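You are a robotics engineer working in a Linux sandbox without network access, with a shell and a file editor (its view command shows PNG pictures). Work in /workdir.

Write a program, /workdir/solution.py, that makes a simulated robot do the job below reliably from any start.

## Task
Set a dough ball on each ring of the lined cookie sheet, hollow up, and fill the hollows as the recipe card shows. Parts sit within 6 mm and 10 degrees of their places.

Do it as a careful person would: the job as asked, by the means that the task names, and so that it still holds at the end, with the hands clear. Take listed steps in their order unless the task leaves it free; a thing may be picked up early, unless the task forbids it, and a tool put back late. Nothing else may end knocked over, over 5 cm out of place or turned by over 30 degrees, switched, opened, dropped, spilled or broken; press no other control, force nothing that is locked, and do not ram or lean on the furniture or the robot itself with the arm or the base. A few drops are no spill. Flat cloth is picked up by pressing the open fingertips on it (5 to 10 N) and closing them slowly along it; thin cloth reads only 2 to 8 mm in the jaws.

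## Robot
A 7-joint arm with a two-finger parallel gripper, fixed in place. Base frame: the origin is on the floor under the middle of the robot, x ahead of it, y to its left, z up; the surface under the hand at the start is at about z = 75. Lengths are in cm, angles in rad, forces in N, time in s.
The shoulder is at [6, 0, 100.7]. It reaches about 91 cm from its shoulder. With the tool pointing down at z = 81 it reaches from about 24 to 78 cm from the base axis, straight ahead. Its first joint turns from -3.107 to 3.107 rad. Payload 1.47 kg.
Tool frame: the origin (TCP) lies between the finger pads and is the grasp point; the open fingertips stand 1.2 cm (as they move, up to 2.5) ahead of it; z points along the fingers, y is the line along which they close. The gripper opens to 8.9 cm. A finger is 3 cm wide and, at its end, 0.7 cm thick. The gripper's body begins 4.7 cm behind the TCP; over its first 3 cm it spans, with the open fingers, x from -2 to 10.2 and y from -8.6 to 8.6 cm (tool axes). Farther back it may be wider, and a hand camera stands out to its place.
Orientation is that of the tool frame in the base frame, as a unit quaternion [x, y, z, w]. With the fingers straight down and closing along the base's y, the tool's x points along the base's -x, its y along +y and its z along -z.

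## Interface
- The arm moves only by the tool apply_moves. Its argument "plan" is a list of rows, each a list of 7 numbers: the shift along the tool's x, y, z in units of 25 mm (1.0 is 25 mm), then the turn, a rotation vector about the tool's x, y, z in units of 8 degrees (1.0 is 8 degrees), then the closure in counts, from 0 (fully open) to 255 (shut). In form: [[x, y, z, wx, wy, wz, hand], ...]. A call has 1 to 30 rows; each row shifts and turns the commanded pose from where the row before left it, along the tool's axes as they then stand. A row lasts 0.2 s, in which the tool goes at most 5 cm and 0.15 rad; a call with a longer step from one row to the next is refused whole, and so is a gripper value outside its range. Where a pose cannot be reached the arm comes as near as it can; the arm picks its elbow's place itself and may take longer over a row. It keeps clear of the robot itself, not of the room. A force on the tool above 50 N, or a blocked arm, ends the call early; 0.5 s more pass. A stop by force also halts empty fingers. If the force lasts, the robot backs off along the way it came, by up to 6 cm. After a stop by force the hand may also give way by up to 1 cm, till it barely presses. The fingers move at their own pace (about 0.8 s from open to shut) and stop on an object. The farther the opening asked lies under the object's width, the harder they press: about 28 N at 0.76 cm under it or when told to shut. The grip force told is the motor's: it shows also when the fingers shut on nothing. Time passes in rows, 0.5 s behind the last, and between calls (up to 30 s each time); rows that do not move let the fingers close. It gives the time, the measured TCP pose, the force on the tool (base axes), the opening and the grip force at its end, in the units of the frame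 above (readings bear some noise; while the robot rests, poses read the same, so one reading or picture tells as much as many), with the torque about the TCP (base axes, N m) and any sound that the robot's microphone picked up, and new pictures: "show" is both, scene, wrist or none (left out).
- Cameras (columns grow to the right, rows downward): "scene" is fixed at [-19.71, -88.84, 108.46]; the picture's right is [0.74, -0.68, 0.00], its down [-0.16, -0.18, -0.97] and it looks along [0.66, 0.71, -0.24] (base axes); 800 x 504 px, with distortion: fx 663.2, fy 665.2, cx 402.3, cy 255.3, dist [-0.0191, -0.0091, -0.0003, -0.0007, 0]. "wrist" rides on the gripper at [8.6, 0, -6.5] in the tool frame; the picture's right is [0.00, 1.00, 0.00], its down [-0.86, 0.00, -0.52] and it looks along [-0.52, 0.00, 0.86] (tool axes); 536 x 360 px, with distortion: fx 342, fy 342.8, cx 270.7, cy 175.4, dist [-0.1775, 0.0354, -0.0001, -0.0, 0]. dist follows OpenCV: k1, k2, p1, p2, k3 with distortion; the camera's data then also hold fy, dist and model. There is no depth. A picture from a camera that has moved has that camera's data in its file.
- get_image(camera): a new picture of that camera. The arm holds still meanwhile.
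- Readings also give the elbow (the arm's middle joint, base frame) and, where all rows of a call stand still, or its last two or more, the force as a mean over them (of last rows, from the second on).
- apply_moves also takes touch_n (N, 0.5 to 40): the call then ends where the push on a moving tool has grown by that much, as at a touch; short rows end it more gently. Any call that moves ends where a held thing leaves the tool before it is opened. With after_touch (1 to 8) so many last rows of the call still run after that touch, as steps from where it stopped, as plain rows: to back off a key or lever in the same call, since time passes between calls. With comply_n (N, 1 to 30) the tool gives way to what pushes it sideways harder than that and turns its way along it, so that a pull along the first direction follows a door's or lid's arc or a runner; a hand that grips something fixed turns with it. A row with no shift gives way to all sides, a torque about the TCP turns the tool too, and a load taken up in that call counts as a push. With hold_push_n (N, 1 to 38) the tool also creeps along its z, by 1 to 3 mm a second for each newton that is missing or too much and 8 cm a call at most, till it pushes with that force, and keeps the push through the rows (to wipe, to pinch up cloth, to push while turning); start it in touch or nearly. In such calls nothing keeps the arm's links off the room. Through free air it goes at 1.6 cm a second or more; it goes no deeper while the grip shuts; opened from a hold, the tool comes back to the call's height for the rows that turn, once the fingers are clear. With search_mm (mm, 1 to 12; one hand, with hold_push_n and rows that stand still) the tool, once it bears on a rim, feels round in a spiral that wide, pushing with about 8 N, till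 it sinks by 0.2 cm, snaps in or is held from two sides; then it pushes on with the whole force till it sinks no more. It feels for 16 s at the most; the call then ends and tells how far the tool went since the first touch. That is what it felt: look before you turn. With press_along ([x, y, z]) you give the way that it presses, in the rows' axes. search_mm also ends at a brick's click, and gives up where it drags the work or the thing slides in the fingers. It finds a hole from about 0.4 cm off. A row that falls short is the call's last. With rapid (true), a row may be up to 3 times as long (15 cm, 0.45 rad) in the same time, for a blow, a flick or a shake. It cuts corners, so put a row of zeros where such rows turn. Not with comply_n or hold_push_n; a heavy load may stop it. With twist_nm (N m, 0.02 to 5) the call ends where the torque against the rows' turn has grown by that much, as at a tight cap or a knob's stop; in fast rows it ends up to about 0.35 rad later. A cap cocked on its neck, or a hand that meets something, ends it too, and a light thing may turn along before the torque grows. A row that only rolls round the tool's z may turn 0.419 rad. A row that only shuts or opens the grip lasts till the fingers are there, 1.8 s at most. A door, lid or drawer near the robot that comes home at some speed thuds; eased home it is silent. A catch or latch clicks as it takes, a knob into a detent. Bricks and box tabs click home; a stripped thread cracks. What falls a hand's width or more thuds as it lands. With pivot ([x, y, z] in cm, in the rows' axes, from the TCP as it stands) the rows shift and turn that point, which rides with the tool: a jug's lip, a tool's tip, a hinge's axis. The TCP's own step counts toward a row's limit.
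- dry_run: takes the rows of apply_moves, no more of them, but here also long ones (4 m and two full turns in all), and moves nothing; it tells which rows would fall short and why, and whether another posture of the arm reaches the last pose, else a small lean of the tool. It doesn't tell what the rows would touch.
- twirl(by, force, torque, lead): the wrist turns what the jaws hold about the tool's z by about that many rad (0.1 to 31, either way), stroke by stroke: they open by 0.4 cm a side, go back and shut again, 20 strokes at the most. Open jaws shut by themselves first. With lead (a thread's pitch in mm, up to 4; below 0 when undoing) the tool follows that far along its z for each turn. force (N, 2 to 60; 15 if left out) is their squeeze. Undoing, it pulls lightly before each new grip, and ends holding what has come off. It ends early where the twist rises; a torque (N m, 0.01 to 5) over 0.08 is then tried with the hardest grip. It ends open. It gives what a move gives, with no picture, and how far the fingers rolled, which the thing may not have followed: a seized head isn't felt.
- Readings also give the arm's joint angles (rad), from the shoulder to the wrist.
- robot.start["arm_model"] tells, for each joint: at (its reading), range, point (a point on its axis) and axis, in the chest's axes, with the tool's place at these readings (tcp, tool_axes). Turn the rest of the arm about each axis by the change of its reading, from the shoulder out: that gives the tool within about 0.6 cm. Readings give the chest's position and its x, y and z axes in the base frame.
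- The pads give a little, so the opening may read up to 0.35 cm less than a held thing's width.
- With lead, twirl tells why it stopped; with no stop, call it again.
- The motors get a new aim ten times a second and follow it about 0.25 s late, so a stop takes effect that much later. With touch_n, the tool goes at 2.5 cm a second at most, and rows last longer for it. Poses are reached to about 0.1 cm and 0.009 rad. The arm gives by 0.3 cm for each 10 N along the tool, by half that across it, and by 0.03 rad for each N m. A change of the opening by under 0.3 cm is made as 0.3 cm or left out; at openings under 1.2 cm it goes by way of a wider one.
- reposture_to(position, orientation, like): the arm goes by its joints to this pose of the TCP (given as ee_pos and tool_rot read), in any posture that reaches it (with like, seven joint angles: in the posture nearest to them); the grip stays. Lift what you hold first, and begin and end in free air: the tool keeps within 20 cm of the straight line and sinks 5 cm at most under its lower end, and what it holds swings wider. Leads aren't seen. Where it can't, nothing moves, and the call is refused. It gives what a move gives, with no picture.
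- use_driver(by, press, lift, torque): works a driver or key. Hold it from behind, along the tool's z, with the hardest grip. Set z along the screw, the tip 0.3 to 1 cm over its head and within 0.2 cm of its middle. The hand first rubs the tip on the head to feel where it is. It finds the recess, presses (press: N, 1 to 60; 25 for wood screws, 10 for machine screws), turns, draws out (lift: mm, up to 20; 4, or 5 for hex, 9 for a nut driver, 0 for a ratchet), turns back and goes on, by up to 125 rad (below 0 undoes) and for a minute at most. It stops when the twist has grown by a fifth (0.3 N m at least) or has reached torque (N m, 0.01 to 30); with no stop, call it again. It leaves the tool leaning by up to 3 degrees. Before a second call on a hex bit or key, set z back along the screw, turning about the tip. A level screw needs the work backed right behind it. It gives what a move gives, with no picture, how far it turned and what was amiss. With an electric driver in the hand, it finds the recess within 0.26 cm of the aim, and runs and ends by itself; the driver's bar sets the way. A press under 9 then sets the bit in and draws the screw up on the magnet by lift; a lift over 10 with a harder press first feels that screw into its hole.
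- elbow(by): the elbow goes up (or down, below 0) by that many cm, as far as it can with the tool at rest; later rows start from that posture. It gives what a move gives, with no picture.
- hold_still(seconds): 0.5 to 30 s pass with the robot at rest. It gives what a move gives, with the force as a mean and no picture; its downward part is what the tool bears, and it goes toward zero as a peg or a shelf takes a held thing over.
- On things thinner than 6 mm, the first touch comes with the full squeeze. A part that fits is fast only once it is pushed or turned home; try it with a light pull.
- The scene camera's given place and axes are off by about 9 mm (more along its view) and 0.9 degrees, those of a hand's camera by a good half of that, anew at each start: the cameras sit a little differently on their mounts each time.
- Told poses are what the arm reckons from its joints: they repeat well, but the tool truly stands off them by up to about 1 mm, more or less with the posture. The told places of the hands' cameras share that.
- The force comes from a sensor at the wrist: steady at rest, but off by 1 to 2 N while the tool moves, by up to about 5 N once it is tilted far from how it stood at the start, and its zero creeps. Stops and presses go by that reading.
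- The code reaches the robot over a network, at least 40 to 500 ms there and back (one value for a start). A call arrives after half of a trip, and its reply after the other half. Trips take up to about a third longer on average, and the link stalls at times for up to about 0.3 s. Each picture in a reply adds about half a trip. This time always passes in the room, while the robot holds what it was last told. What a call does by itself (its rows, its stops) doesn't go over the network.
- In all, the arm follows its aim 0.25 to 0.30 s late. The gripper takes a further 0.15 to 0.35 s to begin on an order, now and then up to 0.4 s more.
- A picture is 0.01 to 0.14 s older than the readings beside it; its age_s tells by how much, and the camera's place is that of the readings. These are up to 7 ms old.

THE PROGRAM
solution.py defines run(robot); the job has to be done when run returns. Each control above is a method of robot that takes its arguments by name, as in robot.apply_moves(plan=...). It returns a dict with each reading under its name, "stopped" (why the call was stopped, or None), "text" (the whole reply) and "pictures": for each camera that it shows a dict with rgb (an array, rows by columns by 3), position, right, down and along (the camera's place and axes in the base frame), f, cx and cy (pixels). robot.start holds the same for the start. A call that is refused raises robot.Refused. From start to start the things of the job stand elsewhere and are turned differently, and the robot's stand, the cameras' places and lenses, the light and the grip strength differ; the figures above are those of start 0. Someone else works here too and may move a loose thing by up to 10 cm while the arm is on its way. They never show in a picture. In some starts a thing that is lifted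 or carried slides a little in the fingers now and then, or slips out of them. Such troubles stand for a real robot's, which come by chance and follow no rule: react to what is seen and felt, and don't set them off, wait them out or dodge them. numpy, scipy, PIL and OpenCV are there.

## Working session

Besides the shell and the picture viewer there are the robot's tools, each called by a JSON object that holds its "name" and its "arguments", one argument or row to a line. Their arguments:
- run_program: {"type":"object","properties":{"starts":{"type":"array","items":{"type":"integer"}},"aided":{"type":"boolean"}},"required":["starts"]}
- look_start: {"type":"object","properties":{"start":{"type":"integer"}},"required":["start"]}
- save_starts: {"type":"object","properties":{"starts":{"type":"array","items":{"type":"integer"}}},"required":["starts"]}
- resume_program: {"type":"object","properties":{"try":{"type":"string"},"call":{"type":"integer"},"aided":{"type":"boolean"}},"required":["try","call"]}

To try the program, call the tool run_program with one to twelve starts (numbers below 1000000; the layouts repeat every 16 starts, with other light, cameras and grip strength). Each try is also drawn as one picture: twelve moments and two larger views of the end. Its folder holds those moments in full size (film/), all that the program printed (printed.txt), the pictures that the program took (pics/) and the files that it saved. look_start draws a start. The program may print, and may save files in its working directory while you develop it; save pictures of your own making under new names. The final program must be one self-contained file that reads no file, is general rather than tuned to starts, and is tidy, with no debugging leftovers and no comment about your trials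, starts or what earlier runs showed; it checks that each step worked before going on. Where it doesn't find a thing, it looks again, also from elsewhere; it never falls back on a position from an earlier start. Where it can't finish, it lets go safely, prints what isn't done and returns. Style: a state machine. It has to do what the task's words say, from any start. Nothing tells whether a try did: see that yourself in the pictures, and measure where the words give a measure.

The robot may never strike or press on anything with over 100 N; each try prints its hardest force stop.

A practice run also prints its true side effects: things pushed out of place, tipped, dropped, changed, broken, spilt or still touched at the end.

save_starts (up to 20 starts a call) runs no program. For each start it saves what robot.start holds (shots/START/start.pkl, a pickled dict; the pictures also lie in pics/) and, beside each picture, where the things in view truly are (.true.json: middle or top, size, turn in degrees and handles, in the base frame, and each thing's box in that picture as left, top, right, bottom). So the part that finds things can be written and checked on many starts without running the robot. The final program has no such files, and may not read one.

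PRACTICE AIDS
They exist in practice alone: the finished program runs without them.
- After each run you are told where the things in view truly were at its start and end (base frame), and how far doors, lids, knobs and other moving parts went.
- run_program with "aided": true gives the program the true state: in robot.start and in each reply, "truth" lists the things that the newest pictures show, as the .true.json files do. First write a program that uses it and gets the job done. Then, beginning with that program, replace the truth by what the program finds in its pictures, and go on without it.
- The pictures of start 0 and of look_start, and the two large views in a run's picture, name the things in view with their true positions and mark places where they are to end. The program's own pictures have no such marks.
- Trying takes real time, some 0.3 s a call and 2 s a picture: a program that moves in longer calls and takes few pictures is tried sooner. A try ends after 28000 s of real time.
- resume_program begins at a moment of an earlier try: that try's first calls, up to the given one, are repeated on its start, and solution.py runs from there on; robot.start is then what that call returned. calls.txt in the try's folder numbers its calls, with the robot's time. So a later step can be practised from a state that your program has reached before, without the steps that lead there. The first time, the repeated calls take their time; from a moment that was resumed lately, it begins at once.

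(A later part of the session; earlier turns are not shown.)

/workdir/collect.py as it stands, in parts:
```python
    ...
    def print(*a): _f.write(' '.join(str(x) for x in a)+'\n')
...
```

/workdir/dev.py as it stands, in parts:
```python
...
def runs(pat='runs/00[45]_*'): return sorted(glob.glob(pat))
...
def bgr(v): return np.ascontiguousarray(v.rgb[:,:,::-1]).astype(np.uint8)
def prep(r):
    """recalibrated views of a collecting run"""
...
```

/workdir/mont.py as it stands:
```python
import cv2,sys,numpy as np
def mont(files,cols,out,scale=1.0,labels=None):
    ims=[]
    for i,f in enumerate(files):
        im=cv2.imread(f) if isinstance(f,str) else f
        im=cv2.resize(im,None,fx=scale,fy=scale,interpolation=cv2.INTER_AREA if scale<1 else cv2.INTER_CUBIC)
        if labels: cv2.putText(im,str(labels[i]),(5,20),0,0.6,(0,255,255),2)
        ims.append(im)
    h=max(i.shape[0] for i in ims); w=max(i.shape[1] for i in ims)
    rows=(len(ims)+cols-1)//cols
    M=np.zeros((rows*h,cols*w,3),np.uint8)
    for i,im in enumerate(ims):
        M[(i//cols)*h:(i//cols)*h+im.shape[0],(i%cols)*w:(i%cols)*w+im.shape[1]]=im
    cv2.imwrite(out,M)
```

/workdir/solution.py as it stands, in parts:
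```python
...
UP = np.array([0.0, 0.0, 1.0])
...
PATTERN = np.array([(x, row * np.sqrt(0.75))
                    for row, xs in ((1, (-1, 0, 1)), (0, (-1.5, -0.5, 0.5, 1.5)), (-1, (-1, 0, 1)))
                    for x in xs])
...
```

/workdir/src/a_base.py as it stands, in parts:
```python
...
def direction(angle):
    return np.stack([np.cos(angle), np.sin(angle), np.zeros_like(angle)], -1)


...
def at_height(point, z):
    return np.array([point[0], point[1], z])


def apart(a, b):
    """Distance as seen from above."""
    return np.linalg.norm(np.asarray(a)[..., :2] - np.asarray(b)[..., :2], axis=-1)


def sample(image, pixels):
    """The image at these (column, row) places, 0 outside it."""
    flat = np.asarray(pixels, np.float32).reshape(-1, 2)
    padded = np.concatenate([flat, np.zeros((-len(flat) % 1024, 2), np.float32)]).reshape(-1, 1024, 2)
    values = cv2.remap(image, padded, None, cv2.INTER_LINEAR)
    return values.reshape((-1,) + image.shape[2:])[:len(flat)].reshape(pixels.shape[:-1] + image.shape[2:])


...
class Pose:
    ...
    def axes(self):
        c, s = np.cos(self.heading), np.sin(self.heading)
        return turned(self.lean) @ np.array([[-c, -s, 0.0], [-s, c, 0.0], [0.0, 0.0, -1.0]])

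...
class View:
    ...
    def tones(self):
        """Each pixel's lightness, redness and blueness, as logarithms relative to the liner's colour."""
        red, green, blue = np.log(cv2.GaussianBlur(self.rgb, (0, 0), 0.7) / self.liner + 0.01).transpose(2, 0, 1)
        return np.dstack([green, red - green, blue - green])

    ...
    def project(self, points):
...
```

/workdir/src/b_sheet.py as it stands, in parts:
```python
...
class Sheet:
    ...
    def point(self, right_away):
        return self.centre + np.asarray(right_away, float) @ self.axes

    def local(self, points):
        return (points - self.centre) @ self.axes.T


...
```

View /workdir/v/a.png

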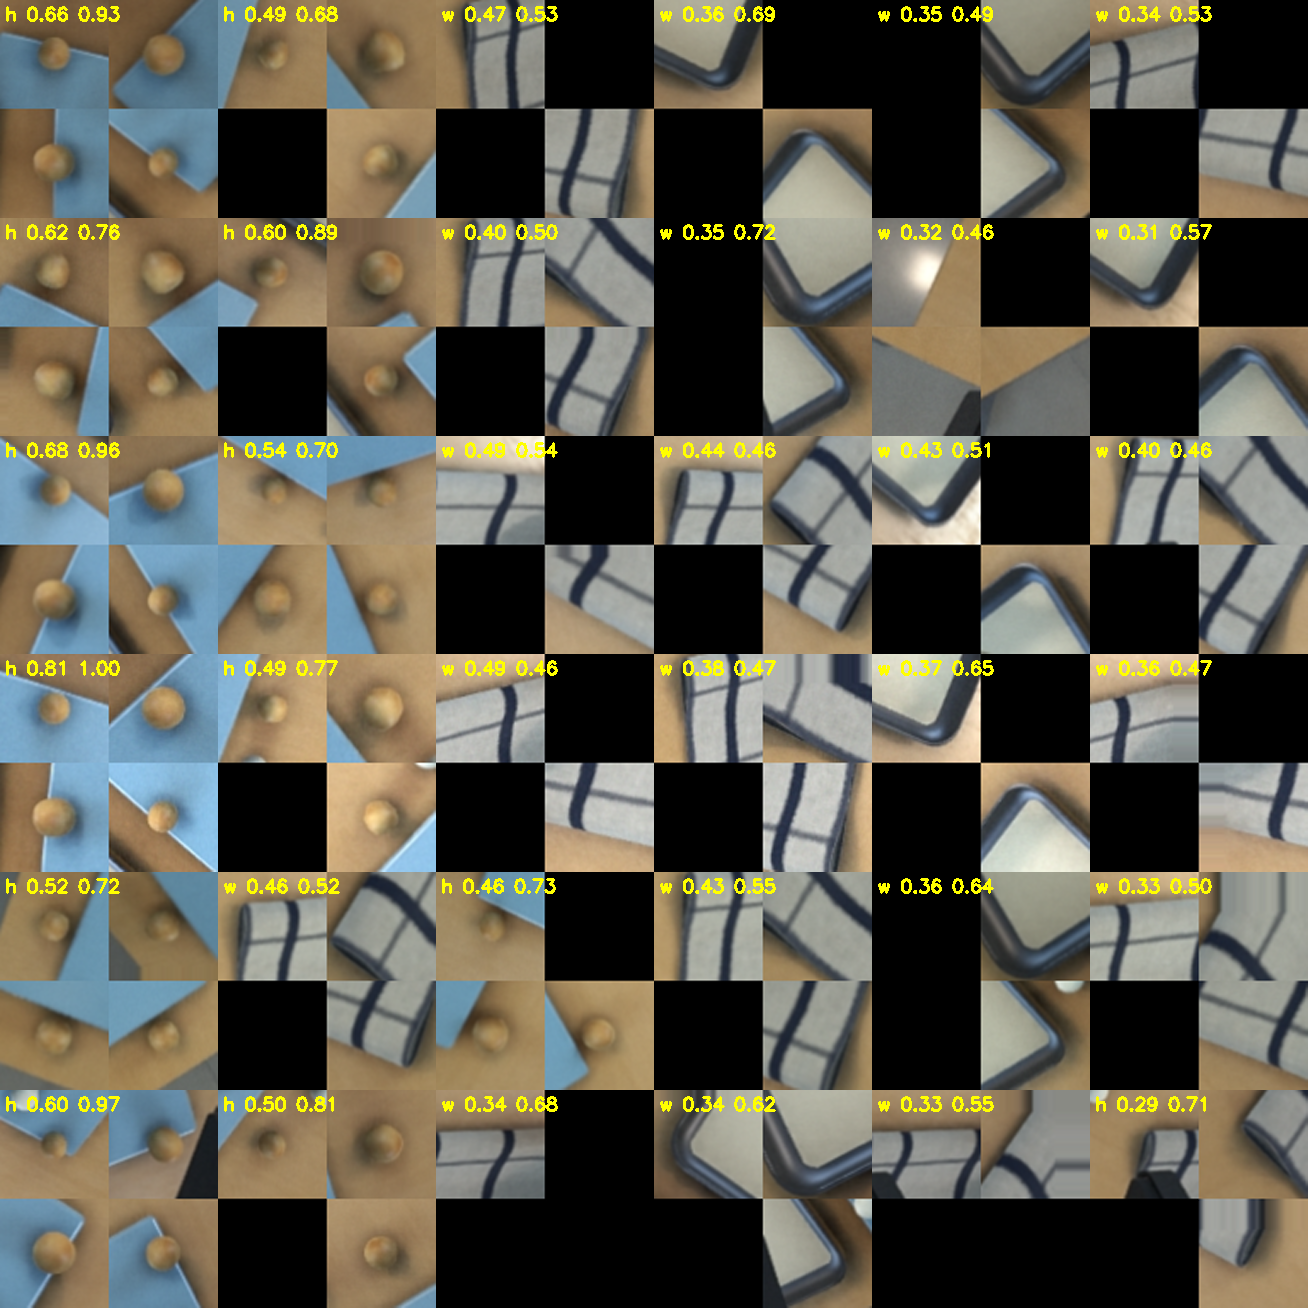

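```bash
cd /workdir; cat > t.py <<'E'
exec(open('dev.py').read())
def cookies(view):
    brown=((view.tones[...,0]<-1.1)&(view.tones[...,1]>0.05)&(view.tones[...,1]<0.62)&(view.free>0)).astype(np.uint8)
    cs,h=cv2.findContours(brown,cv2.RETR_CCOMP,cv2.CHAIN_APPROX_NONE); out=[]
    for c,(_,_,_,par) in zip(cs,h[0]):
        if par>=0 and len(c)>15:
            a,b=cv2.contourArea(c),cv2.contourArea(cs[par]); m=c[:,0].mean(0)
            if .1<a/b<.45 and np.linalg.norm(m-cs[par][:,0].mean(0))<.15*np.sqrt(b): out.append(m)
    return np.array(out)
ims=[]
for r in runs():
    sheet,V,T=prep(r); v=V['card'][0]; c=cookies(v)
    if len(c)!=10: print(r,len(c)); continue
    rays=v.rays(c); right,away=sheet.axes; up=away*np.sin(.45)+UP*np.cos(.45); nrm=np.cross(right,up)
    flat=rays/-(rays@nrm)[:,None]; xy=np.c_[flat@right,flat@up]; xy-=xy.mean(0)
    u=np.linalg.svd(xy)[2][0]; u*=np.sign(u[0]); xy=xy@np.array([u,[-u[1],u[0]]]).T
    o=np.argsort(-xy[:,1]); o=np.concatenate([g[np.argsort(xy[g,0])] for g in (o[:3],o[3:7],o[7:])])
    def err(x):
        a=direction(x[3]); rt=direction(x[3]-np.pi/2); up=a*np.sin(x[4])+UP*np.cos(x[4])
        P=x[:3]+x[5]*(PATTERN[:,:1]*rt+PATTERN[:,1:]*up*x[6]); return (v.project(P)-c[o]).ravel()
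    f=least_squares(lambda x:err(np.r_[x[:5],4.5,x[5]]),np.r_[sheet.point((0,18))+UP*8,sheet.facing,.45,1]); x=f.x
    print(r[-3:],sheet.local(x[:3]).round(1),x[2].round(2),np.degrees([x[3]-sheet.facing,x[4]]).round(1),x[5].round(3),f.fun.std().round(2),sample(v.tones,c[o])[[0,1,2]].round(2).tolist())
    if r[-2:] in('25','29','t8'):
        for z in (75.2,):
            U,N=np.meshgrid(np.arange(-55,55,.1),np.arange(32,-18,-.1)); P=at_height(sheet.centre,z)+np.stack([U,N],-1)@sheet.axes
            best=np.full(U.shape,1e9); im=np.zeros(U.shape+(3,),np.uint8)
            for w in V['dough']+V['fill']+V['card']+V['cal'][:2]:
                px=w.project(P); d=np.where((sample(w.free,px)>.99)&((P-w.place)@w.axes[:,2]>5),apart(P,w.place),1e9); m=d<best; best[m]=d[m]; im[m]=sample(bgr(w),px)[m]
            for u in range(-50,51,10): cv2.line(im,(550+u*10,0),(550+u*10,500),(0,255,0),1)
            for n in range(-10,31,10): cv2.line(im,(0,320-n*10),(1100,320-n*10),(0,255,0),1)
            ims.append(im)
mont(ims,1,'v/a.png',.9)
E
python3 t.py
```

```text
runs/004_start0 7
rt8 [-3.9 17. ] 87.31 [ 0.1 29.6] 1.0 0.07 [[-0.5799999833106995, 0.10000000149011612, -0.30000001192092896], [-1.8200000524520874, 1.2000000476837158, 0.3199999928474426], [-0.20000000298023224, -0.15000000596046448, 0.17000000178813934]]
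t18 [-4.  17.2] 87.2 [ 0.1 29.9] 0.999 0.07 [[-0.5799999833106995, 0.10999999940395355, -0.30000001192092896], [-1.809999942779541, 1.2000000476837158, 0.3100000023841858], [-0.17000000178813934, -0.14000000059604645, 0.1599999964237213]]
t19 [-4.  17.2] 87.21 [ 0.  30.2] 0.997 0.09 [[-0.6100000143051147, 0.10000000149011612, -0.3100000023841858], [-1.8899999856948853, 1.2300000190734863, 0.3199999928474426], [-0.2199999988079071, -0.14000000059604645, 0.1599999964237213]]
t20 [-3.8 16. ] 87.2 [-1.8 29.8] 1.0 0.07 [[-0.6100000143051147, 0.09000000357627869, -0.28999999165534973], [-1.899999976158142, 1.2300000190734863, 0.3100000023841858], [-0.2199999988079071, -0.15000000596046448, 0.17000000178813934]]
t21 [-3.7 17.1] 87.16 [-0.3 30.1] 1.0 0.1 [[-0.5799999833106995, 0.10999999940395355, -0.3199999928474426], [-1.840000033378601, 1.2300000190734863, 0.3400000035762787], [-0.1599999964237213, -0.14000000059604645, 0.1599999964237213]]
t22 [-5. 17.] 87.25 [ 0.2 30. ] 0.998 0.12 [[-0.550000011920929, 0.11999999731779099, -0.3100000023841858], [-1.7100000381469727, 1.1699999570846558, 0.30000001192092896], [-0.14000000059604645, -0.12999999523162842, 0.14000000059604645]]
runs/005_start23 8
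t25 [-3.8 17.1] 87.13 [-0.2 30.4] 0.998 0.09 [[-0.4300000071525574, 0.10000000149011612, -0.3100000023841858], [-1.7100000381469727, 1.2200000286102295, 0.3400000035762787], [-0.05000000074505806, -0.15000000596046448, 0.15000000596046448]]
runs/005_start26 9
t28 [-1.5 17.5] 87.22 [ 2.9 30. ] 0.999 0.09 [[-0.6000000238418579, 0.10999999940395355, -0.3199999928474426], [-1.840000033378601, 1.2300000190734863, 0.3400000035762787], [-0.17000000178813934, -0.11999999731779099, 0.1599999964237213]]
t29 [-3.4 16.8] 87.3 [-1.2 30. ] 0.997 0.07 [[-0.5600000023841858, 0.10999999940395355, -0.33000001311302185], [-2.0199999809265137, 1.409999966621399, 0.4000000059604645], [-0.10000000149011612, -0.15000000596046448, 0.15000000596046448]]
```

View /workdir/v/a.png

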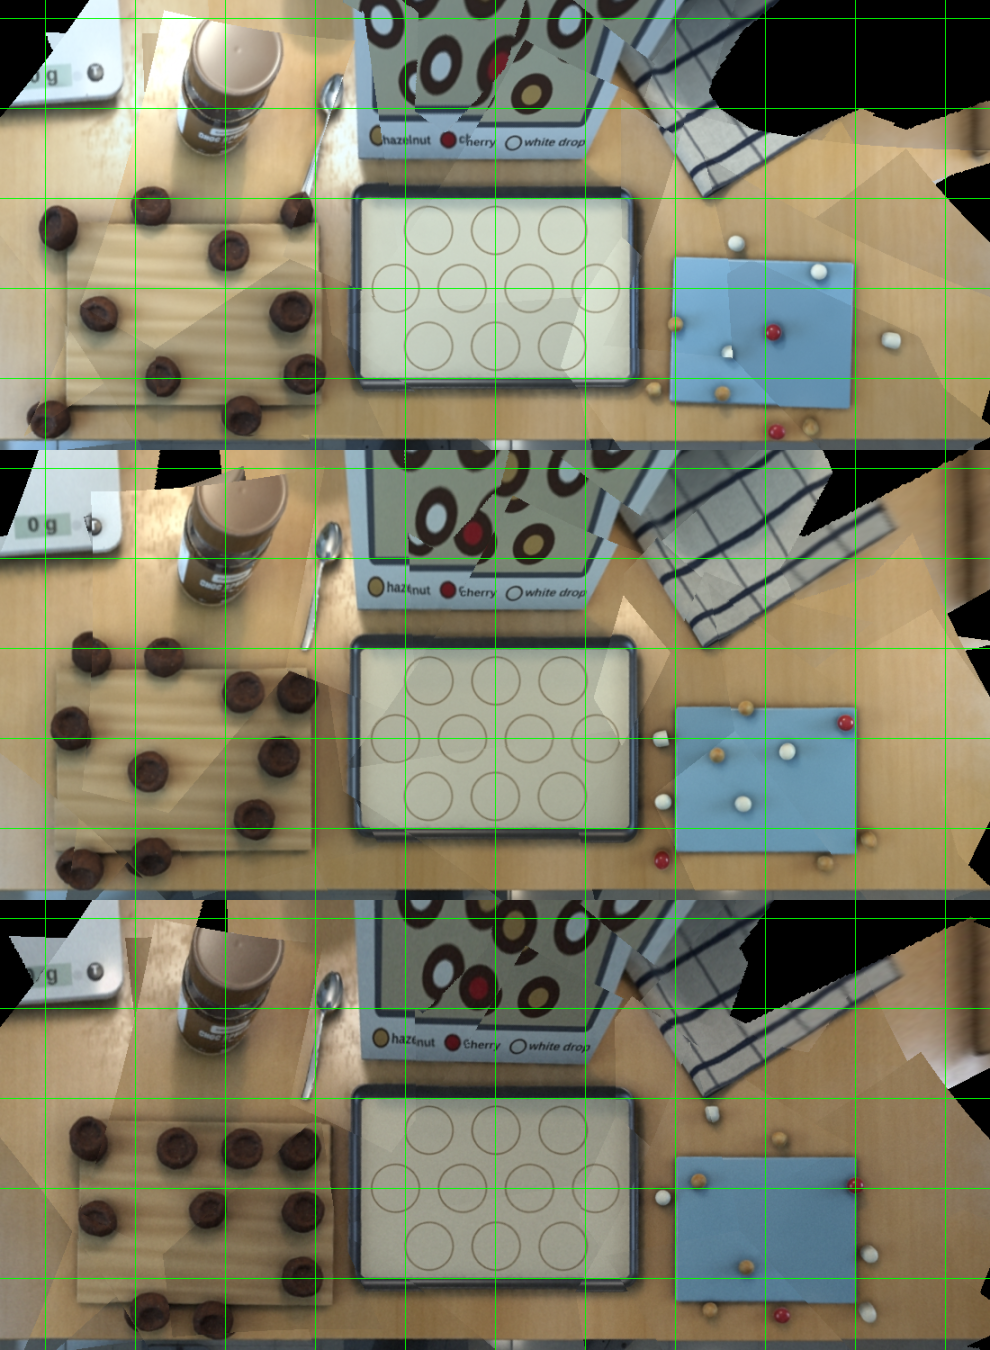

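```bash
cd /workdir && ls && cat src/a_base.py
```

```text
collect.py
dev.py
lib0.py
mont.py
pics
runs
shots
solution.py
src
start0
t.py
t2.py
v
"""Thumbprint cookies: a dough ball on each ring of the sheet, each hollow filled as the card shows.

Lengths are in cm, angles in rad, forces in N, all in the robot's base frame.
"""
from dataclasses import dataclass, field
from functools import cached_property

import cv2
import numpy as np
from scipy import ndimage
from scipy.optimize import least_squares
from scipy.spatial.transform import Rotation

UP = np.array([0.0, 0.0, 1.0])
TABLE_Z = 75.0
LINER_Z = TABLE_Z + 0.4

# The 3-4-3 pattern that sheet and card share: (to the right, away or up), in pitches.
PATTERN = np.array([(x, row * np.sqrt(0.75))
                    for row, xs in ((1, (-1, 0, 1)), (0, (-1.5, -0.5, 0.5, 1.5)), (-1, (-1, 0, 1)))
                    for x in xs])
RING_PITCH = 7.4
RING_RADIUS = 2.63

SHOULDER = np.array([6.0, 0.0, 100.7])
FULL_GAP = 8.9
CAMERA_AT = np.array([8.6, 0.0, -6.5])
CAMERA_PITCH = 0.543


def unit(v):
    return v / np.maximum(np.linalg.norm(v, axis=-1, keepdims=True), 1e-9)


def direction(angle):
    return np.stack([np.cos(angle), np.sin(angle), np.zeros_like(angle)], -1)


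def turned(rotvec):
    return cv2.Rodrigues(np.asarray(rotvec, float))[0]


def wrapped(angle):
    return (angle + np.pi) % (2 * np.pi) - np.pi


def azimuth(point):
    return np.arctan2(point[1] - SHOULDER[1], point[0] - SHOULDER[0])


def at_height(point, z):
    return np.array([point[0], point[1], z])


def apart(a, b):
    """Distance as seen from above."""
    return np.linalg.norm(np.asarray(a)[..., :2] - np.asarray(b)[..., :2], axis=-1)


def sample(image, pixels):
    """The image at these (column, row) places, 0 outside it."""
    flat = np.asarray(pixels, np.float32).reshape(-1, 2)
    padded = np.concatenate([flat, np.zeros((-len(flat) % 1024, 2), np.float32)]).reshape(-1, 1024, 2)
    values = cv2.remap(image, padded, None, cv2.INTER_LINEAR)
    return values.reshape((-1,) + image.shape[2:])[:len(flat)].reshape(pixels.shape[:-1] + image.shape[2:])


def plane_grid(centre, half, step, z):
    span = np.arange(-half, half + step / 2, step)
    x, y = np.meshgrid(centre[0] + span, centre[1] + span, indexing="ij")
    return np.stack([x, y, np.full_like(x, z)], -1)


def peaks(score, window, least):
    """Indices of the local maxima above a level, the highest first."""
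    found = np.argwhere((score == ndimage.maximum_filter(score, window)) & (score > least))
    return [tuple(i) for i in found[np.argsort(-score[tuple(found.T)])]]


# ---------------------------------------------------------------- the hand

@dataclass
class Pose:
    """A tool pose: the way the hand camera looks out (heading), then a lean off the vertical."""
    point: np.ndarray
    heading: float
    lean: np.ndarray = field(default_factory=lambda: np.zeros(3))

    @property
    def axes(self):
        c, s = np.cos(self.heading), np.sin(self.heading)
        return turned(self.lean) @ np.array([[-c, -s, 0.0], [-s, c, 0.0], [0.0, 0.0, -1.0]])

    def shifted(self, by):
        return Pose(self.point + by, self.heading, self.lean)

    def at_z(self, z):
        return Pose(at_height(self.point, z), self.heading, self.lean)

    def toward(self, other, part):
        return Pose(self.point + part * (other.point - self.point),
                    self.heading + part * (other.heading - self.heading),
                    self.lean + part * (other.lean - self.lean))

    def in_reach(self):
        """Whether the wrist lies within the arm's span, with some to spare."""
        along = self.axes[:, 2]
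        out = self.point - 24.7 * along - SHOULDER
        return np.linalg.norm(out - 7.6 * unit(out - (out @ along) * along)) < 63.3


def lean_toward(angle, amount):
    """The lean that swings the fingertips out in this direction."""
    return amount * direction(angle - np.pi / 2)


def tip_length(gap):
    """How far the fingertips stand ahead of the TCP; they swing on links."""
    return np.sqrt(5.5 ** 2 - (gap / 2 - 0.9) ** 2) - 3.0


def finger_boxes(gap):
    """One finger as boxes in the tool frame: (half width, inner y, outer y, rear z, front z)."""
    tip, inner = tip_length(gap), gap / 2
    return [(1.5, inner, inner + 0.75, tip - 3.6, tip), (1.6, inner, inner + 1.5, tip - 6.0, tip - 2.6)]


class View:
    """A picture of the hand camera, its told place corrected by the mounting error."""

    def __init__(self, picture, mount, gap, liner=(190.0, 190.0, 175.0)):
        self.rgb = picture["rgb"].astype(np.float32)
        self.liner = np.array(liner, np.float32)
        self.focal = np.array([picture["f"], picture.get("fy", picture["f"])])
        self.centre = np.array([picture["cx"], picture["cy"]])
        self.dist = np.array(picture.get("dist", np.zeros(5)), float)
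        self.told_place = np.array(picture["position"], float)
        self.told_axes = Rotation.from_matrix(
            np.column_stack([picture[k] for k in ("right", "down", "along")])).as_matrix()
        self.gap = gap
        self.remount(mount)

    def remount(self, mount):
        self.place = self.told_place + self.told_axes @ mount[:3]
        self.axes = self.told_axes @ turned(mount[3:])
        pitch = turned([0.0, -CAMERA_PITCH, 0.0]) @ turned([0.0, 0.0, np.pi / 2])
        self.tool_axes = self.told_axes @ pitch.T
        self.tool_point = self.told_place - self.tool_axes @ CAMERA_AT
        self.free = self.outside_fingers()

    @cached_property
    def tones(self):
        """Each pixel's lightness, redness and blueness, as logarithms relative to the liner's colour."""
        red, green, blue = np.log(cv2.GaussianBlur(self.rgb, (0, 0), 0.7) / self.liner + 0.01).transpose(2, 0, 1)
        return np.dstack([green, red - green, blue - green])

    def outside_fingers(self):
        """1 where the picture shows the room, 0 on the fingers and the border."""
        free = np.zeros(self.rgb.shape[:2], np.uint8)
        free[2:-2, 2:-2] = 1
        for half, inner, outer, rear, front in finger_boxes(self.gap):
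            for side in (-1, 1):
                corners = np.array([(x, side * y, z) for x in (-half - 0.15, half + 0.15)
                                    for y in (inner - 0.1, outer + 0.25) for z in (rear, front + 0.15)])
                outline = self.project(self.tool_point + corners @ self.tool_axes.T)
                cv2.fillConvexPoly(free, cv2.convexHull(outline.round().astype(np.int32)), 0)
        return free.astype(np.float32)

    def project(self, points):
        local = (points - self.place) @ self.axes
        depth = np.maximum(local[..., 2], 1e-3)
        x, y = local[..., 0] / depth, local[..., 1] / depth
        r2 = x * x + y * y
        k1, k2, p1, p2, k3 = self.dist
        lens = np.minimum(r2, 1.6)
        gain = 1 + lens * (k1 + lens * (k2 + lens * k3))
        bent = np.stack([x * gain + 2 * p1 * x * y + p2 * (lens + 2 * x * x),
                         y * gain + 2 * p2 * x * y + p1 * (lens + 2 * y * y)], -1)
        return np.clip(bent * self.focal + self.centre, -5000, 5000)

    def local_rays(self, pixels):
        normal = ((pixels - self.centre) / self.focal).reshape(-1, 1, 2).astype(float)
        flat = cv2.undistortPointsIter(normal, np.eye(3), self.dist, None, None, (3, 20, 1e-9))[:, 0]
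        return unit(np.column_stack([flat, np.ones(len(flat))]))

    def rays(self, pixels):
        return self.local_rays(pixels) @ self.axes.T

    def sees(self, points):
        return sample(self.free, self.project(points)) > 0.99


def on_plane(origin, rays, z):
    return origin + rays * ((z - origin[2]) / rays[..., 2:])


class Blocked(Exception):
    """A move through what should be free air was stopped."""


class Arm:
    """Moves by poses, keeps the newest readings and takes pictures."""

    def __init__(self, robot):
        self.robot = robot
        self.mount = np.zeros(6)
        self.liner = (190.0, 190.0, 175.0)
        self.closure = 0.0
        self.reading = robot.start
        self.pose = self.measured(0.0)

    @property
    def gap(self):
        return self.reading["finger_gap"]

    @property
    def squeeze(self):
        return self.reading["finger_force"]

    def measured(self, heading_near):
        axes = Rotation.from_quat(self.reading["tool_rot"]).as_matrix()
        swing = np.cross(-UP, axes[:, 2])
        lean = unit(swing) * np.arctan2(np.linalg.norm(swing), -axes[2, 2])
        back = turned(-lean) @ axes[:, 0]
        heading = heading_near + wrapped(np.arctan2(-back[1], -back[0]) - heading_near)
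        return Pose(np.array(self.reading["ee_pos"], float), heading, lean)

    def move(self, *way, step=3.0, gap=None, touch=None):
        """Go through these poses; False if the move ended early."""
        if gap is not None:
            self.closure = float(np.clip(255 * (1 - gap / FULL_GAP), 0, 255))
        poses = [self.pose]
        for goal in way:
            start = poses[-1]
            turn = abs(goal.heading - start.heading) + np.linalg.norm(goal.lean - start.lean)
            count = max(1, int(np.ceil(max(np.linalg.norm(goal.point - start.point) / step, turn / 0.14))))
            poses += [start.toward(goal, (i + 1) / count) for i in range(count)]
        rows = [np.r_[a.axes.T @ (b.point - a.point) / 2.5,
                      Rotation.from_matrix(a.axes.T @ b.axes).as_rotvec(degrees=True) / 8,
                      self.closure].tolist() for a, b in zip(poses, poses[1:])]
        guard = {} if touch is None else {"touch_n": touch}
        for first in range(0, len(rows), 30):
            self.reading = self.robot.apply_moves(plan=rows[first:first + 30], show="none", **guard)
            self.pose = poses[min(first + 30, len(rows))]
            reached = self.measured(self.pose.heading)
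            if self.reading["stopped"] or np.linalg.norm(reached.point - self.pose.point) > 0.7:
                self.pose = reached
                return False
        return True

    def travel(self, *way, **options):
        if not self.move(*way, **options):
            raise Blocked(self.reading["stopped"] or "a pose was not reached")

    def set_gap(self, gap):
        self.move(self.pose, gap=gap)

    def reposture(self, pose):
        """Go to a pose with the elbow up and the wrist on the side of its range that the job uses."""
        around = azimuth(pose.point)
        like = [around, 0.0, 0.0, 1.9, 0.0, 1.3, around - pose.heading - np.pi]
        self.reading = self.robot.reposture_to(position=pose.point.tolist(), like=[float(q) for q in like],
                                               orientation=Rotation.from_matrix(pose.axes).as_quat().tolist())
        self.pose = self.measured(pose.heading)

    def look(self):
        picture = self.robot.get_image(camera="wrist")["pictures"]["wrist"]
        return View(picture, self.mount, self.gap, self.liner)


def viewpoint(target, height, swing, pitch=0.3):
    """The pose whose camera, this high over the table and this far off the vertical, looks at a target.

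    swing is the heading, counted from the line that runs from the shoulder to the target.
    """
    heading = azimuth(target) + swing
    lean = lean_toward(heading, pitch - CAMERA_PITCH)
    camera = at_height(target, TABLE_Z + height) - direction(heading) * height * np.tan(pitch - 0.1)
    pose = Pose(camera - Pose(camera, heading, lean).axes @ CAMERA_AT, heading, lean)
    while not pose.in_reach():
        pose = pose.shifted(-direction(azimuth(pose.point)))
    return pose
```

```bash
cd /workdir && cat src/b_sheet.py
```

```text
# ---------------------------------------------------------------- the sheet

@dataclass
class Sheet:
    """The sheet's middle, on its liner, and the direction across it, away from the robot."""
    centre: np.ndarray
    facing: float

    @property
    def axes(self):
        return np.array([direction(self.facing - np.pi / 2), direction(self.facing)])

    @property
    def rings(self):
        return self.point(PATTERN * RING_PITCH)

    def point(self, right_away):
        return self.centre + np.asarray(right_away, float) @ self.axes

    def local(self, points):
        return (points - self.centre) @ self.axes.T


def thin_lines(view):
    """How much darker each pixel is than what lies on both sides of it, where that is bright."""
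    grey = cv2.GaussianBlur(view.rgb[..., 1:].mean(2), (0, 0), 0.6)
    ground = cv2.morphologyEx(grey, cv2.MORPH_CLOSE, np.ones((9, 9), np.uint8))
    return (ground - grey) / (ground + 25) * view.free


def ring_centres(view):
    """The middles of the printed rings that a view shows."""
    step = 0.2
    grid = plane_grid(on_plane(view.place, view.axes[:, 2], LINER_Z), 42, step, LINER_Z)
    lines = np.minimum(sample(thin_lines(view), view.project(grid)), 0.15)
    radius = np.hypot(*np.mgrid[-17:18, -17:18]) * step
    ring, beside = np.exp(-((radius - RING_RADIUS) / 0.16) ** 2), np.abs(radius - RING_RADIUS) < 0.7
    score = cv2.filter2D(lines, -1, ring / ring.sum() - beside / beside.sum())
    return np.array([grid[i] for i in peaks(score, 15, max(0.012, 0.45 * score.max()))[:20]]).reshape(-1, 3)


def match_pattern(centres):
    """The sheet that explains most of these ring centres, and how many it explains."""
    best, most = None, 0
    model = PATTERN * RING_PITCH
    sides = [(a, b) for a in model for b in model if abs(np.linalg.norm(a - b) - RING_PITCH) < 0.1]
    for i, p in enumerate(centres):
        for q in centres[:i]:
            if abs(apart(p, q) - RING_PITCH) > 0.6:
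                continue
            for a, b in sides:
                facing = np.arctan2(*(q - p)[1::-1]) - np.arctan2(*(b - a)[::-1]) + np.pi / 2
                sheet = Sheet(np.zeros(3), facing)
                sheet.centre = (p + q) / 2 - sheet.point((a + b) / 2)
                misses = apart(sheet.rings[:, None], centres[None]).min(1)
                count = np.sum(np.clip(1 - (misses / 1.5) ** 2, 0, 1))
                if count > most:
                    best, most = sheet, count
    if best is not None:
        best.facing = azimuth(best.centre) + wrapped(2 * (best.facing - azimuth(best.centre))) / 2
    return best, most


def ring_points(view, sheet, reach):
    """Pixels on the printed rings, sought this far from where they should be, with their rings' numbers."""
    radii = RING_RADIUS + np.arange(-reach, reach + 0.01, 0.04)
    spokes = direction(np.linspace(0, 2 * np.pi, 24, endpoint=False))[:, None] * radii[:, None]
    pixels = view.project(sheet.rings[:, None, None] + spokes)
    line = sample(thin_lines(view), pixels)
    top = line.max(-1, keepdims=True)
    near_top = np.abs(radii - radii[line.argmax(-1)][..., None]) < 0.25
    weight = np.maximum(line - 0.4 * top, 0) * near_top + 1e-9
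    good = (top[..., 0] > 0.06) & (sample(view.free, pixels).min(-1) > 0.99)
    return ((pixels * weight[..., None]).sum(2) / weight.sum(2)[..., None])[good], np.nonzero(good)[0]


def follow_sheet(view, sheet, reach=0.6):
    """The sheet as this view shows it near its last place, and the count of ring points that agree."""
    agree = 0
    for width in (reach, 0.4):
        pixels, ring = ring_points(view, sheet, width)
        if len(ring) < 12:
            return sheet, 0
        seen = on_plane(view.place, view.rays(pixels), LINER_Z)

        def moved(x, start=sheet):
            return Sheet(start.centre + (x[0], x[1], 0), start.facing + x[2] / 10)

        fit = least_squares(lambda x: np.r_[apart(seen, moved(x).rings[ring]) - RING_RADIUS, 0.02 * x],
                            np.zeros(3), loss="cauchy", f_scale=0.1)
        sheet, agree = moved(fit.x), int(np.sum(np.abs(fit.fun[:-3]) < 0.15))
    return sheet, agree


def liner_colour(views, sheet):
    spots = (sheet.rings[:, None] + direction(np.arange(6.0))).reshape(-1, 3)
    return np.median(np.concatenate([sample(v.rgb, v.project(spots[v.sees(spots)])) for v in views]), 0)


def calibrate(views, sheet, mount):
    """Fit the camera's mounting error and the sheet's place to the rings in several views.

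    Each view may be off by as much as the arm's told poses are. Also gives the worst of those errors.
    """
    sightings = []
    for view in views:
        view.remount(mount)
        pixels, ring = ring_points(view, follow_sheet(view, sheet, 1.0)[0], 0.5)
        if len(ring) >= 40:
            sightings.append((view, view.local_rays(pixels), ring))
    if len(sightings) < max(2, len(views) - 1):
        return sheet, mount, np.inf
    mount_spread, pose_spread = np.repeat([0.5, 0.01], 3), np.repeat([0.06, 0.002], 3)

    def unpack(x):
        return Sheet(sheet.centre + (x[0], x[1], 0), sheet.facing + x[2] / 10), x[3:9] * mount_spread

    def errors(x):
        fitted, offset = unpack(x)
        rings, out = fitted.rings, [x[3:]]
        for (view, rays, ring), slack in zip(sightings, x[9:].reshape(-1, 6) * pose_spread):
            total = offset + slack
            seen = on_plane(view.told_place + view.told_axes @ total[:3],
                            rays @ (view.told_axes @ turned(total[3:])).T, LINER_Z)
            out.append(np.arcsinh((apart(seen, rings[ring]) - RING_RADIUS) / 0.03))
        return np.concatenate(out)

    x = least_squares(errors, np.r_[np.zeros(3), mount / mount_spread, np.zeros(6 * len(sightings))]).x
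    return *unpack(x), np.abs(x[9:]).max()
```

```bash
cd /workdir && cat src/c_things.py
```

```text
# ---------------------------------------------------------------- dough balls and fillings

@dataclass(frozen=True)
class Kind:
    """A spheroid, cut flat at half_height and widest a little under its middle (belly), and its colour.

    The colour is lightness, redness and blueness, each with its spread.
    """
    name: str
    radius: float
    pole: float
    half_height: float
    tone: tuple
    spread: tuple
    belly: float = 0.0

    def likeness(self, tones):
        squares = ((tones - np.float32(self.tone)) / np.float32(self.spread)) ** 2
        return np.exp(-0.5 * np.sum(squares * squares, -1))

    def size_ratio(self, offsets, axis):
        """Under 1 for points inside the body, 1 on its skin."""
        along = offsets @ axis
        across = np.sum(offsets ** 2, -1) - along ** 2
        return np.sqrt(np.maximum(across / self.radius ** 2 + ((along + self.belly) / self.pole) ** 2,
                                  (along / self.half_height) ** 2))


DOUGH = Kind("dough ball", 2.165, 1.94, 1.2, (-1.9, 0.31, 0.0), (0.95, 0.2, 0.2), belly=0.145)
HAZELNUT = Kind("hazelnut", 0.8, 0.8, 0.8, (-0.6, 0.19, -0.31), (0.75, 0.17, 0.19))
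CHERRY = Kind("cherry", 0.86, 0.86, 0.86, (-1.5, 1.05, 0.22), (1.0, 0.42, 0.3))
WHITE_DROP = Kind("white drop", 0.87, 0.87, 0.87, (-0.15, -0.05, 0.06), (0.75, 0.13, 0.16))
FILLINGS = (HAZELNUT, CHERRY, WHITE_DROP)


@dataclass(eq=False)
class Thing:
    kind: Kind
    centre: np.ndarray
    axis: np.ndarray = field(default_factory=UP.copy)
    fit: float = 0.0
    views: list = field(default_factory=list)

    @property
    def tilt(self):
        return np.arccos(min(1.0, abs(self.axis[2])))


def grazing(kind, offsets, rays, axis):
    """The least size ratio along rays that pass the centre at these offsets."""
    steps = np.linspace(-1, 1, 41 if kind is DOUGH else 1)[:, None] * (kind.radius - kind.half_height) * 1.3
    return kind.size_ratio(offsets[:, None] + steps * rays[:, None], axis).min(1)


def across_sight(view, centre, count):
    """The line of sight to a point and unit spokes square to it."""
    sight = unit(centre - view.place)
    first = unit(np.cross(view.axes[:, 1], sight))
    angles = np.linspace(0, 2 * np.pi, count, endpoint=False)[:, None]
    return sight, np.cos(angles) * first + np.sin(angles) * np.cross(sight, first)


def outline(view, thing, reach):
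    """Rays through the thing's edge, sought within reach of the expected one, and how many were in view."""
    kind = thing.kind
    sight, spokes = across_sight(view, thing.centre, 40)
    pixel = np.linalg.norm(thing.centre - view.place) / view.focal[0]
    expected = kind.pole / grazing(kind, spokes * kind.pole, np.tile(sight, (40, 1)), thing.axis)
    count = int(np.ceil(2 * reach / pixel)) + 5
    shifts = np.arange(-count, count + 1) * pixel / 2
    pixels = view.project(thing.centre + spokes[:, None] * (expected[:, None] + shifts)[..., None])
    tones, colours = sample(view.tones, pixels), sample(view.rgb / view.liner, pixels)
    slope = np.linalg.norm(ndimage.gaussian_filter1d(colours, 1.6, axis=1, order=1), axis=-1)
    like = kind.likeness(tones)
    inside, outside = like[:, :-10], like[:, 10:]
    change = np.clip(inside - outside, 0, 1) + (0.02 if kind is DOUGH else 0.15)
    score = slope[:, 5:-5] * change * np.exp(-0.5 * (shifts[5:-5] / reach) ** 2)
    rows = np.arange(len(spokes))
    best = score.argmax(1) + 5
    nearby = best[:, None] + np.arange(-3, 4)
    weight = np.maximum(slope[rows[:, None], nearby] - 0.5 * slope[rows, best][:, None], 0) + 1e-9
    edge = np.sum(pixels[rows[:, None], nearby] * weight[..., None], 1) / weight.sum(1)[:, None]
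    shown = sample(view.free, pixels[:, count - 4:count + 5]).min(1) > 0.99
    good = shown & (sample(view.free, edge) > 0.99) & (slope[rows, best] > 0.004)
    if kind is DOUGH:
        good &= change[rows, best - 5] > 0.2
    return (view.rays(edge[good]) if good.any() else np.zeros((0, 3))), int(shown.sum())


def fitted(thing, views, spread=(3.0, 3.0, 1.0), tilt_spread=0.0, reaches=(0.45, 0.25, 0.15)):
    """The thing moved to where its outline fits these views; fit is the share of the outline that agrees.

    spread (by coordinate) and tilt_spread tell how far its place and axis may be off.
    """
    kind, start, x = thing.kind, thing, np.zeros(5)
    noise = 0.07 if kind is DOUGH else 0.05
    first = unit(np.cross(start.axis, (0.6, 0.8, 0.01)))
    swings = np.array([first, np.cross(start.axis, first)])

    def posed(x):
        return start.centre + x[:3] * spread, turned(tilt_spread * x[3:] @ swings) @ start.axis

    for reach in reaches:
        edges = [outline(view, thing, reach * kind.radius) for view in views]
        rays = np.concatenate([found for found, _ in edges])
        if len(rays) < 12:
            return Thing(kind, start.centre, start.axis, 0.0, views)
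        origins = np.concatenate([np.tile(view.place, (len(found), 1)) for view, (found, _) in zip(views, edges)])

        def misses(x):
            centre, axis = posed(x)
            offsets = origins - centre
            offsets -= rays * np.sum(offsets * rays, 1)[:, None]
            return np.linalg.norm(offsets, axis=1) * (1 - 1 / grazing(kind, offsets, rays, axis))

        def errors(x):
            scaled = misses(x) / noise
            return np.r_[np.sign(scaled) * np.sqrt(np.log1p(scaled ** 2)) * 0.7, x]

        x = least_squares(errors, x, max_nfev=25).x
        agree = np.sum(np.abs(misses(x)) < 2.2 * noise) / max(sum(shown for _, shown in edges), 20)
        thing = Thing(kind, *posed(x), agree, views)
    return thing


def body_tones(view, centre, radius):
    """The tones that a view shows within this radius of a point."""
    spokes = across_sight(view, centre, 12)[1]
    points = centre + np.concatenate([spokes * radius * part for part in (0.35, 0.7, 1.0)])
    return sample(view.tones, view.project(points[view.sees(points)])) if view.sees(points).any() else np.zeros((0, 3))


def showing(views, centre, radius):
    """The views in which most of such a body is to be seen."""
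    return [v for v in views if v.sees(centre) and v.sees(centre + radius * across_sight(v, centre, 12)[1]).mean() > 0.6]


def distinct(things, least):
    kept = []
    for thing in sorted(things, key=lambda t: -t.fit):
        if all(np.linalg.norm(thing.centre - other.centre) > least for other in kept):
            kept.append(thing)
    return kept


def find_dough(views, centre, half):
    """The dough balls in a square of the table."""
    grid = plane_grid(centre, half, 0.25, TABLE_Z + 2.0)
    disc = (np.hypot(*np.mgrid[-6:7, -6:7]) <= 6).astype(np.float32)
    total, weight = np.zeros(grid.shape[:2]), np.zeros(grid.shape[:2])
    for view in views:
        pixels = view.project(grid)
        free = sample(view.free, pixels)
        total += cv2.filter2D(sample(DOUGH.likeness(view.tones), pixels) * free, -1, disc / disc.sum())
        weight += cv2.filter2D(free, -1, disc / disc.sum())
    score = ndimage.gaussian_filter(total / np.maximum(weight, 0.7), 1.5)
    balls = []
    for index in peaks(score, 11, 0.4)[:24]:
        seen = showing(views, grid[index], DOUGH.radius)
        if seen:
            ball = fitted(Thing(DOUGH, grid[index]), seen, tilt_spread=0.5)
            if ball.fit > 0.55 and TABLE_Z + 0.7 < ball.centre[2] < TABLE_Z + 5.0:
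                balls.append(ball)
    return distinct(balls, 2.3)


def roundness(view, points):
    """How well the picture's edges run round a filling's outline at each of these points, up to 1."""
    smooth = cv2.GaussianBlur(view.tones, (0, 0), 0.8) * np.float32([1.0, 2.0, 2.0])
    gx, gy = (cv2.Sobel(smooth, -1, *d, scale=1 / 8) for d in ((1, 0), (0, 1)))
    cosine, sine, power = np.sum(gx * gx - gy * gy, 2), np.sum(2 * gx * gy, 2), np.sum(gx * gx + gy * gy, 2)
    gain = view.free / (power + 0.012 ** 2 + 2 * np.median(power))
    pixels = view.project(points)
    free = sample(view.free, pixels) > 0.99
    radius = np.linalg.norm(view.project(points + 0.83 * unit(np.cross(points - view.place, view.axes[:, 1]))) - pixels, axis=-1)
    level = np.round(np.log(np.clip(radius, 5, 40)) / 0.1)
    score = np.zeros(points.shape[:-1])
    for step in np.unique(level[free]):
        size = np.exp(0.1 * step)
        half = int(size * 1.3 + 2)
        y, x = np.mgrid[-half:half + 1, -half:half + 1]
        ring = np.exp(-((np.hypot(x, y) - size) / (0.6 + 0.08 * size)) ** 2)
        ring, twice = ring / ring.sum(), 2 * np.arctan2(y, x)
        match = cv2.filter2D(cosine * gain, -1, ring * np.cos(twice)) + cv2.filter2D(sine * gain, -1, ring * np.sin(twice))
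        here = free & (level == step)
        score[here] = sample(match, pixels[here])
    return score, free


def filling_kind(views, centre):
    """The filling whose colour these views show at a point, and how much of that colour they show."""
    tones = np.concatenate([body_tones(view, centre, 0.5) for view in views])
    shares = [kind.likeness(tones).mean() if len(tones) else 0.0 for kind in FILLINGS]
    return FILLINGS[int(np.argmax(shares))], max(shares)


def find_fillings(views, centre, half, heights=(0.8, 1.2, 1.6), spread=0.4):
    """The fillings in a square of the table, their centres at about these heights over it."""
    grid = np.stack([plane_grid(centre, half, 0.15, TABLE_Z + height) for height in heights])
    scores, frees = zip(*(roundness(view, grid) for view in views))
    score = np.sum(scores, 0) / np.maximum(np.sum(frees, 0), min(len(views), 1.5))
    found = []
    for index in peaks(score, (2 * len(heights), 9, 9), 0.2)[:30]:
        seen = showing(views, grid[index], 0.85)
        kind, share = filling_kind(seen, grid[index]) if seen else (None, 0.0)
        if share > 0.3:
            thing = fitted(Thing(kind, grid[index]), seen, (1.0, 1.0, spread), reaches=(0.35, 0.25))
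            thing.round = score[index]
            thing.share = share
            if thing.fit > 0.45:
                found.append(thing)
    return distinct(found, 1.2)
```

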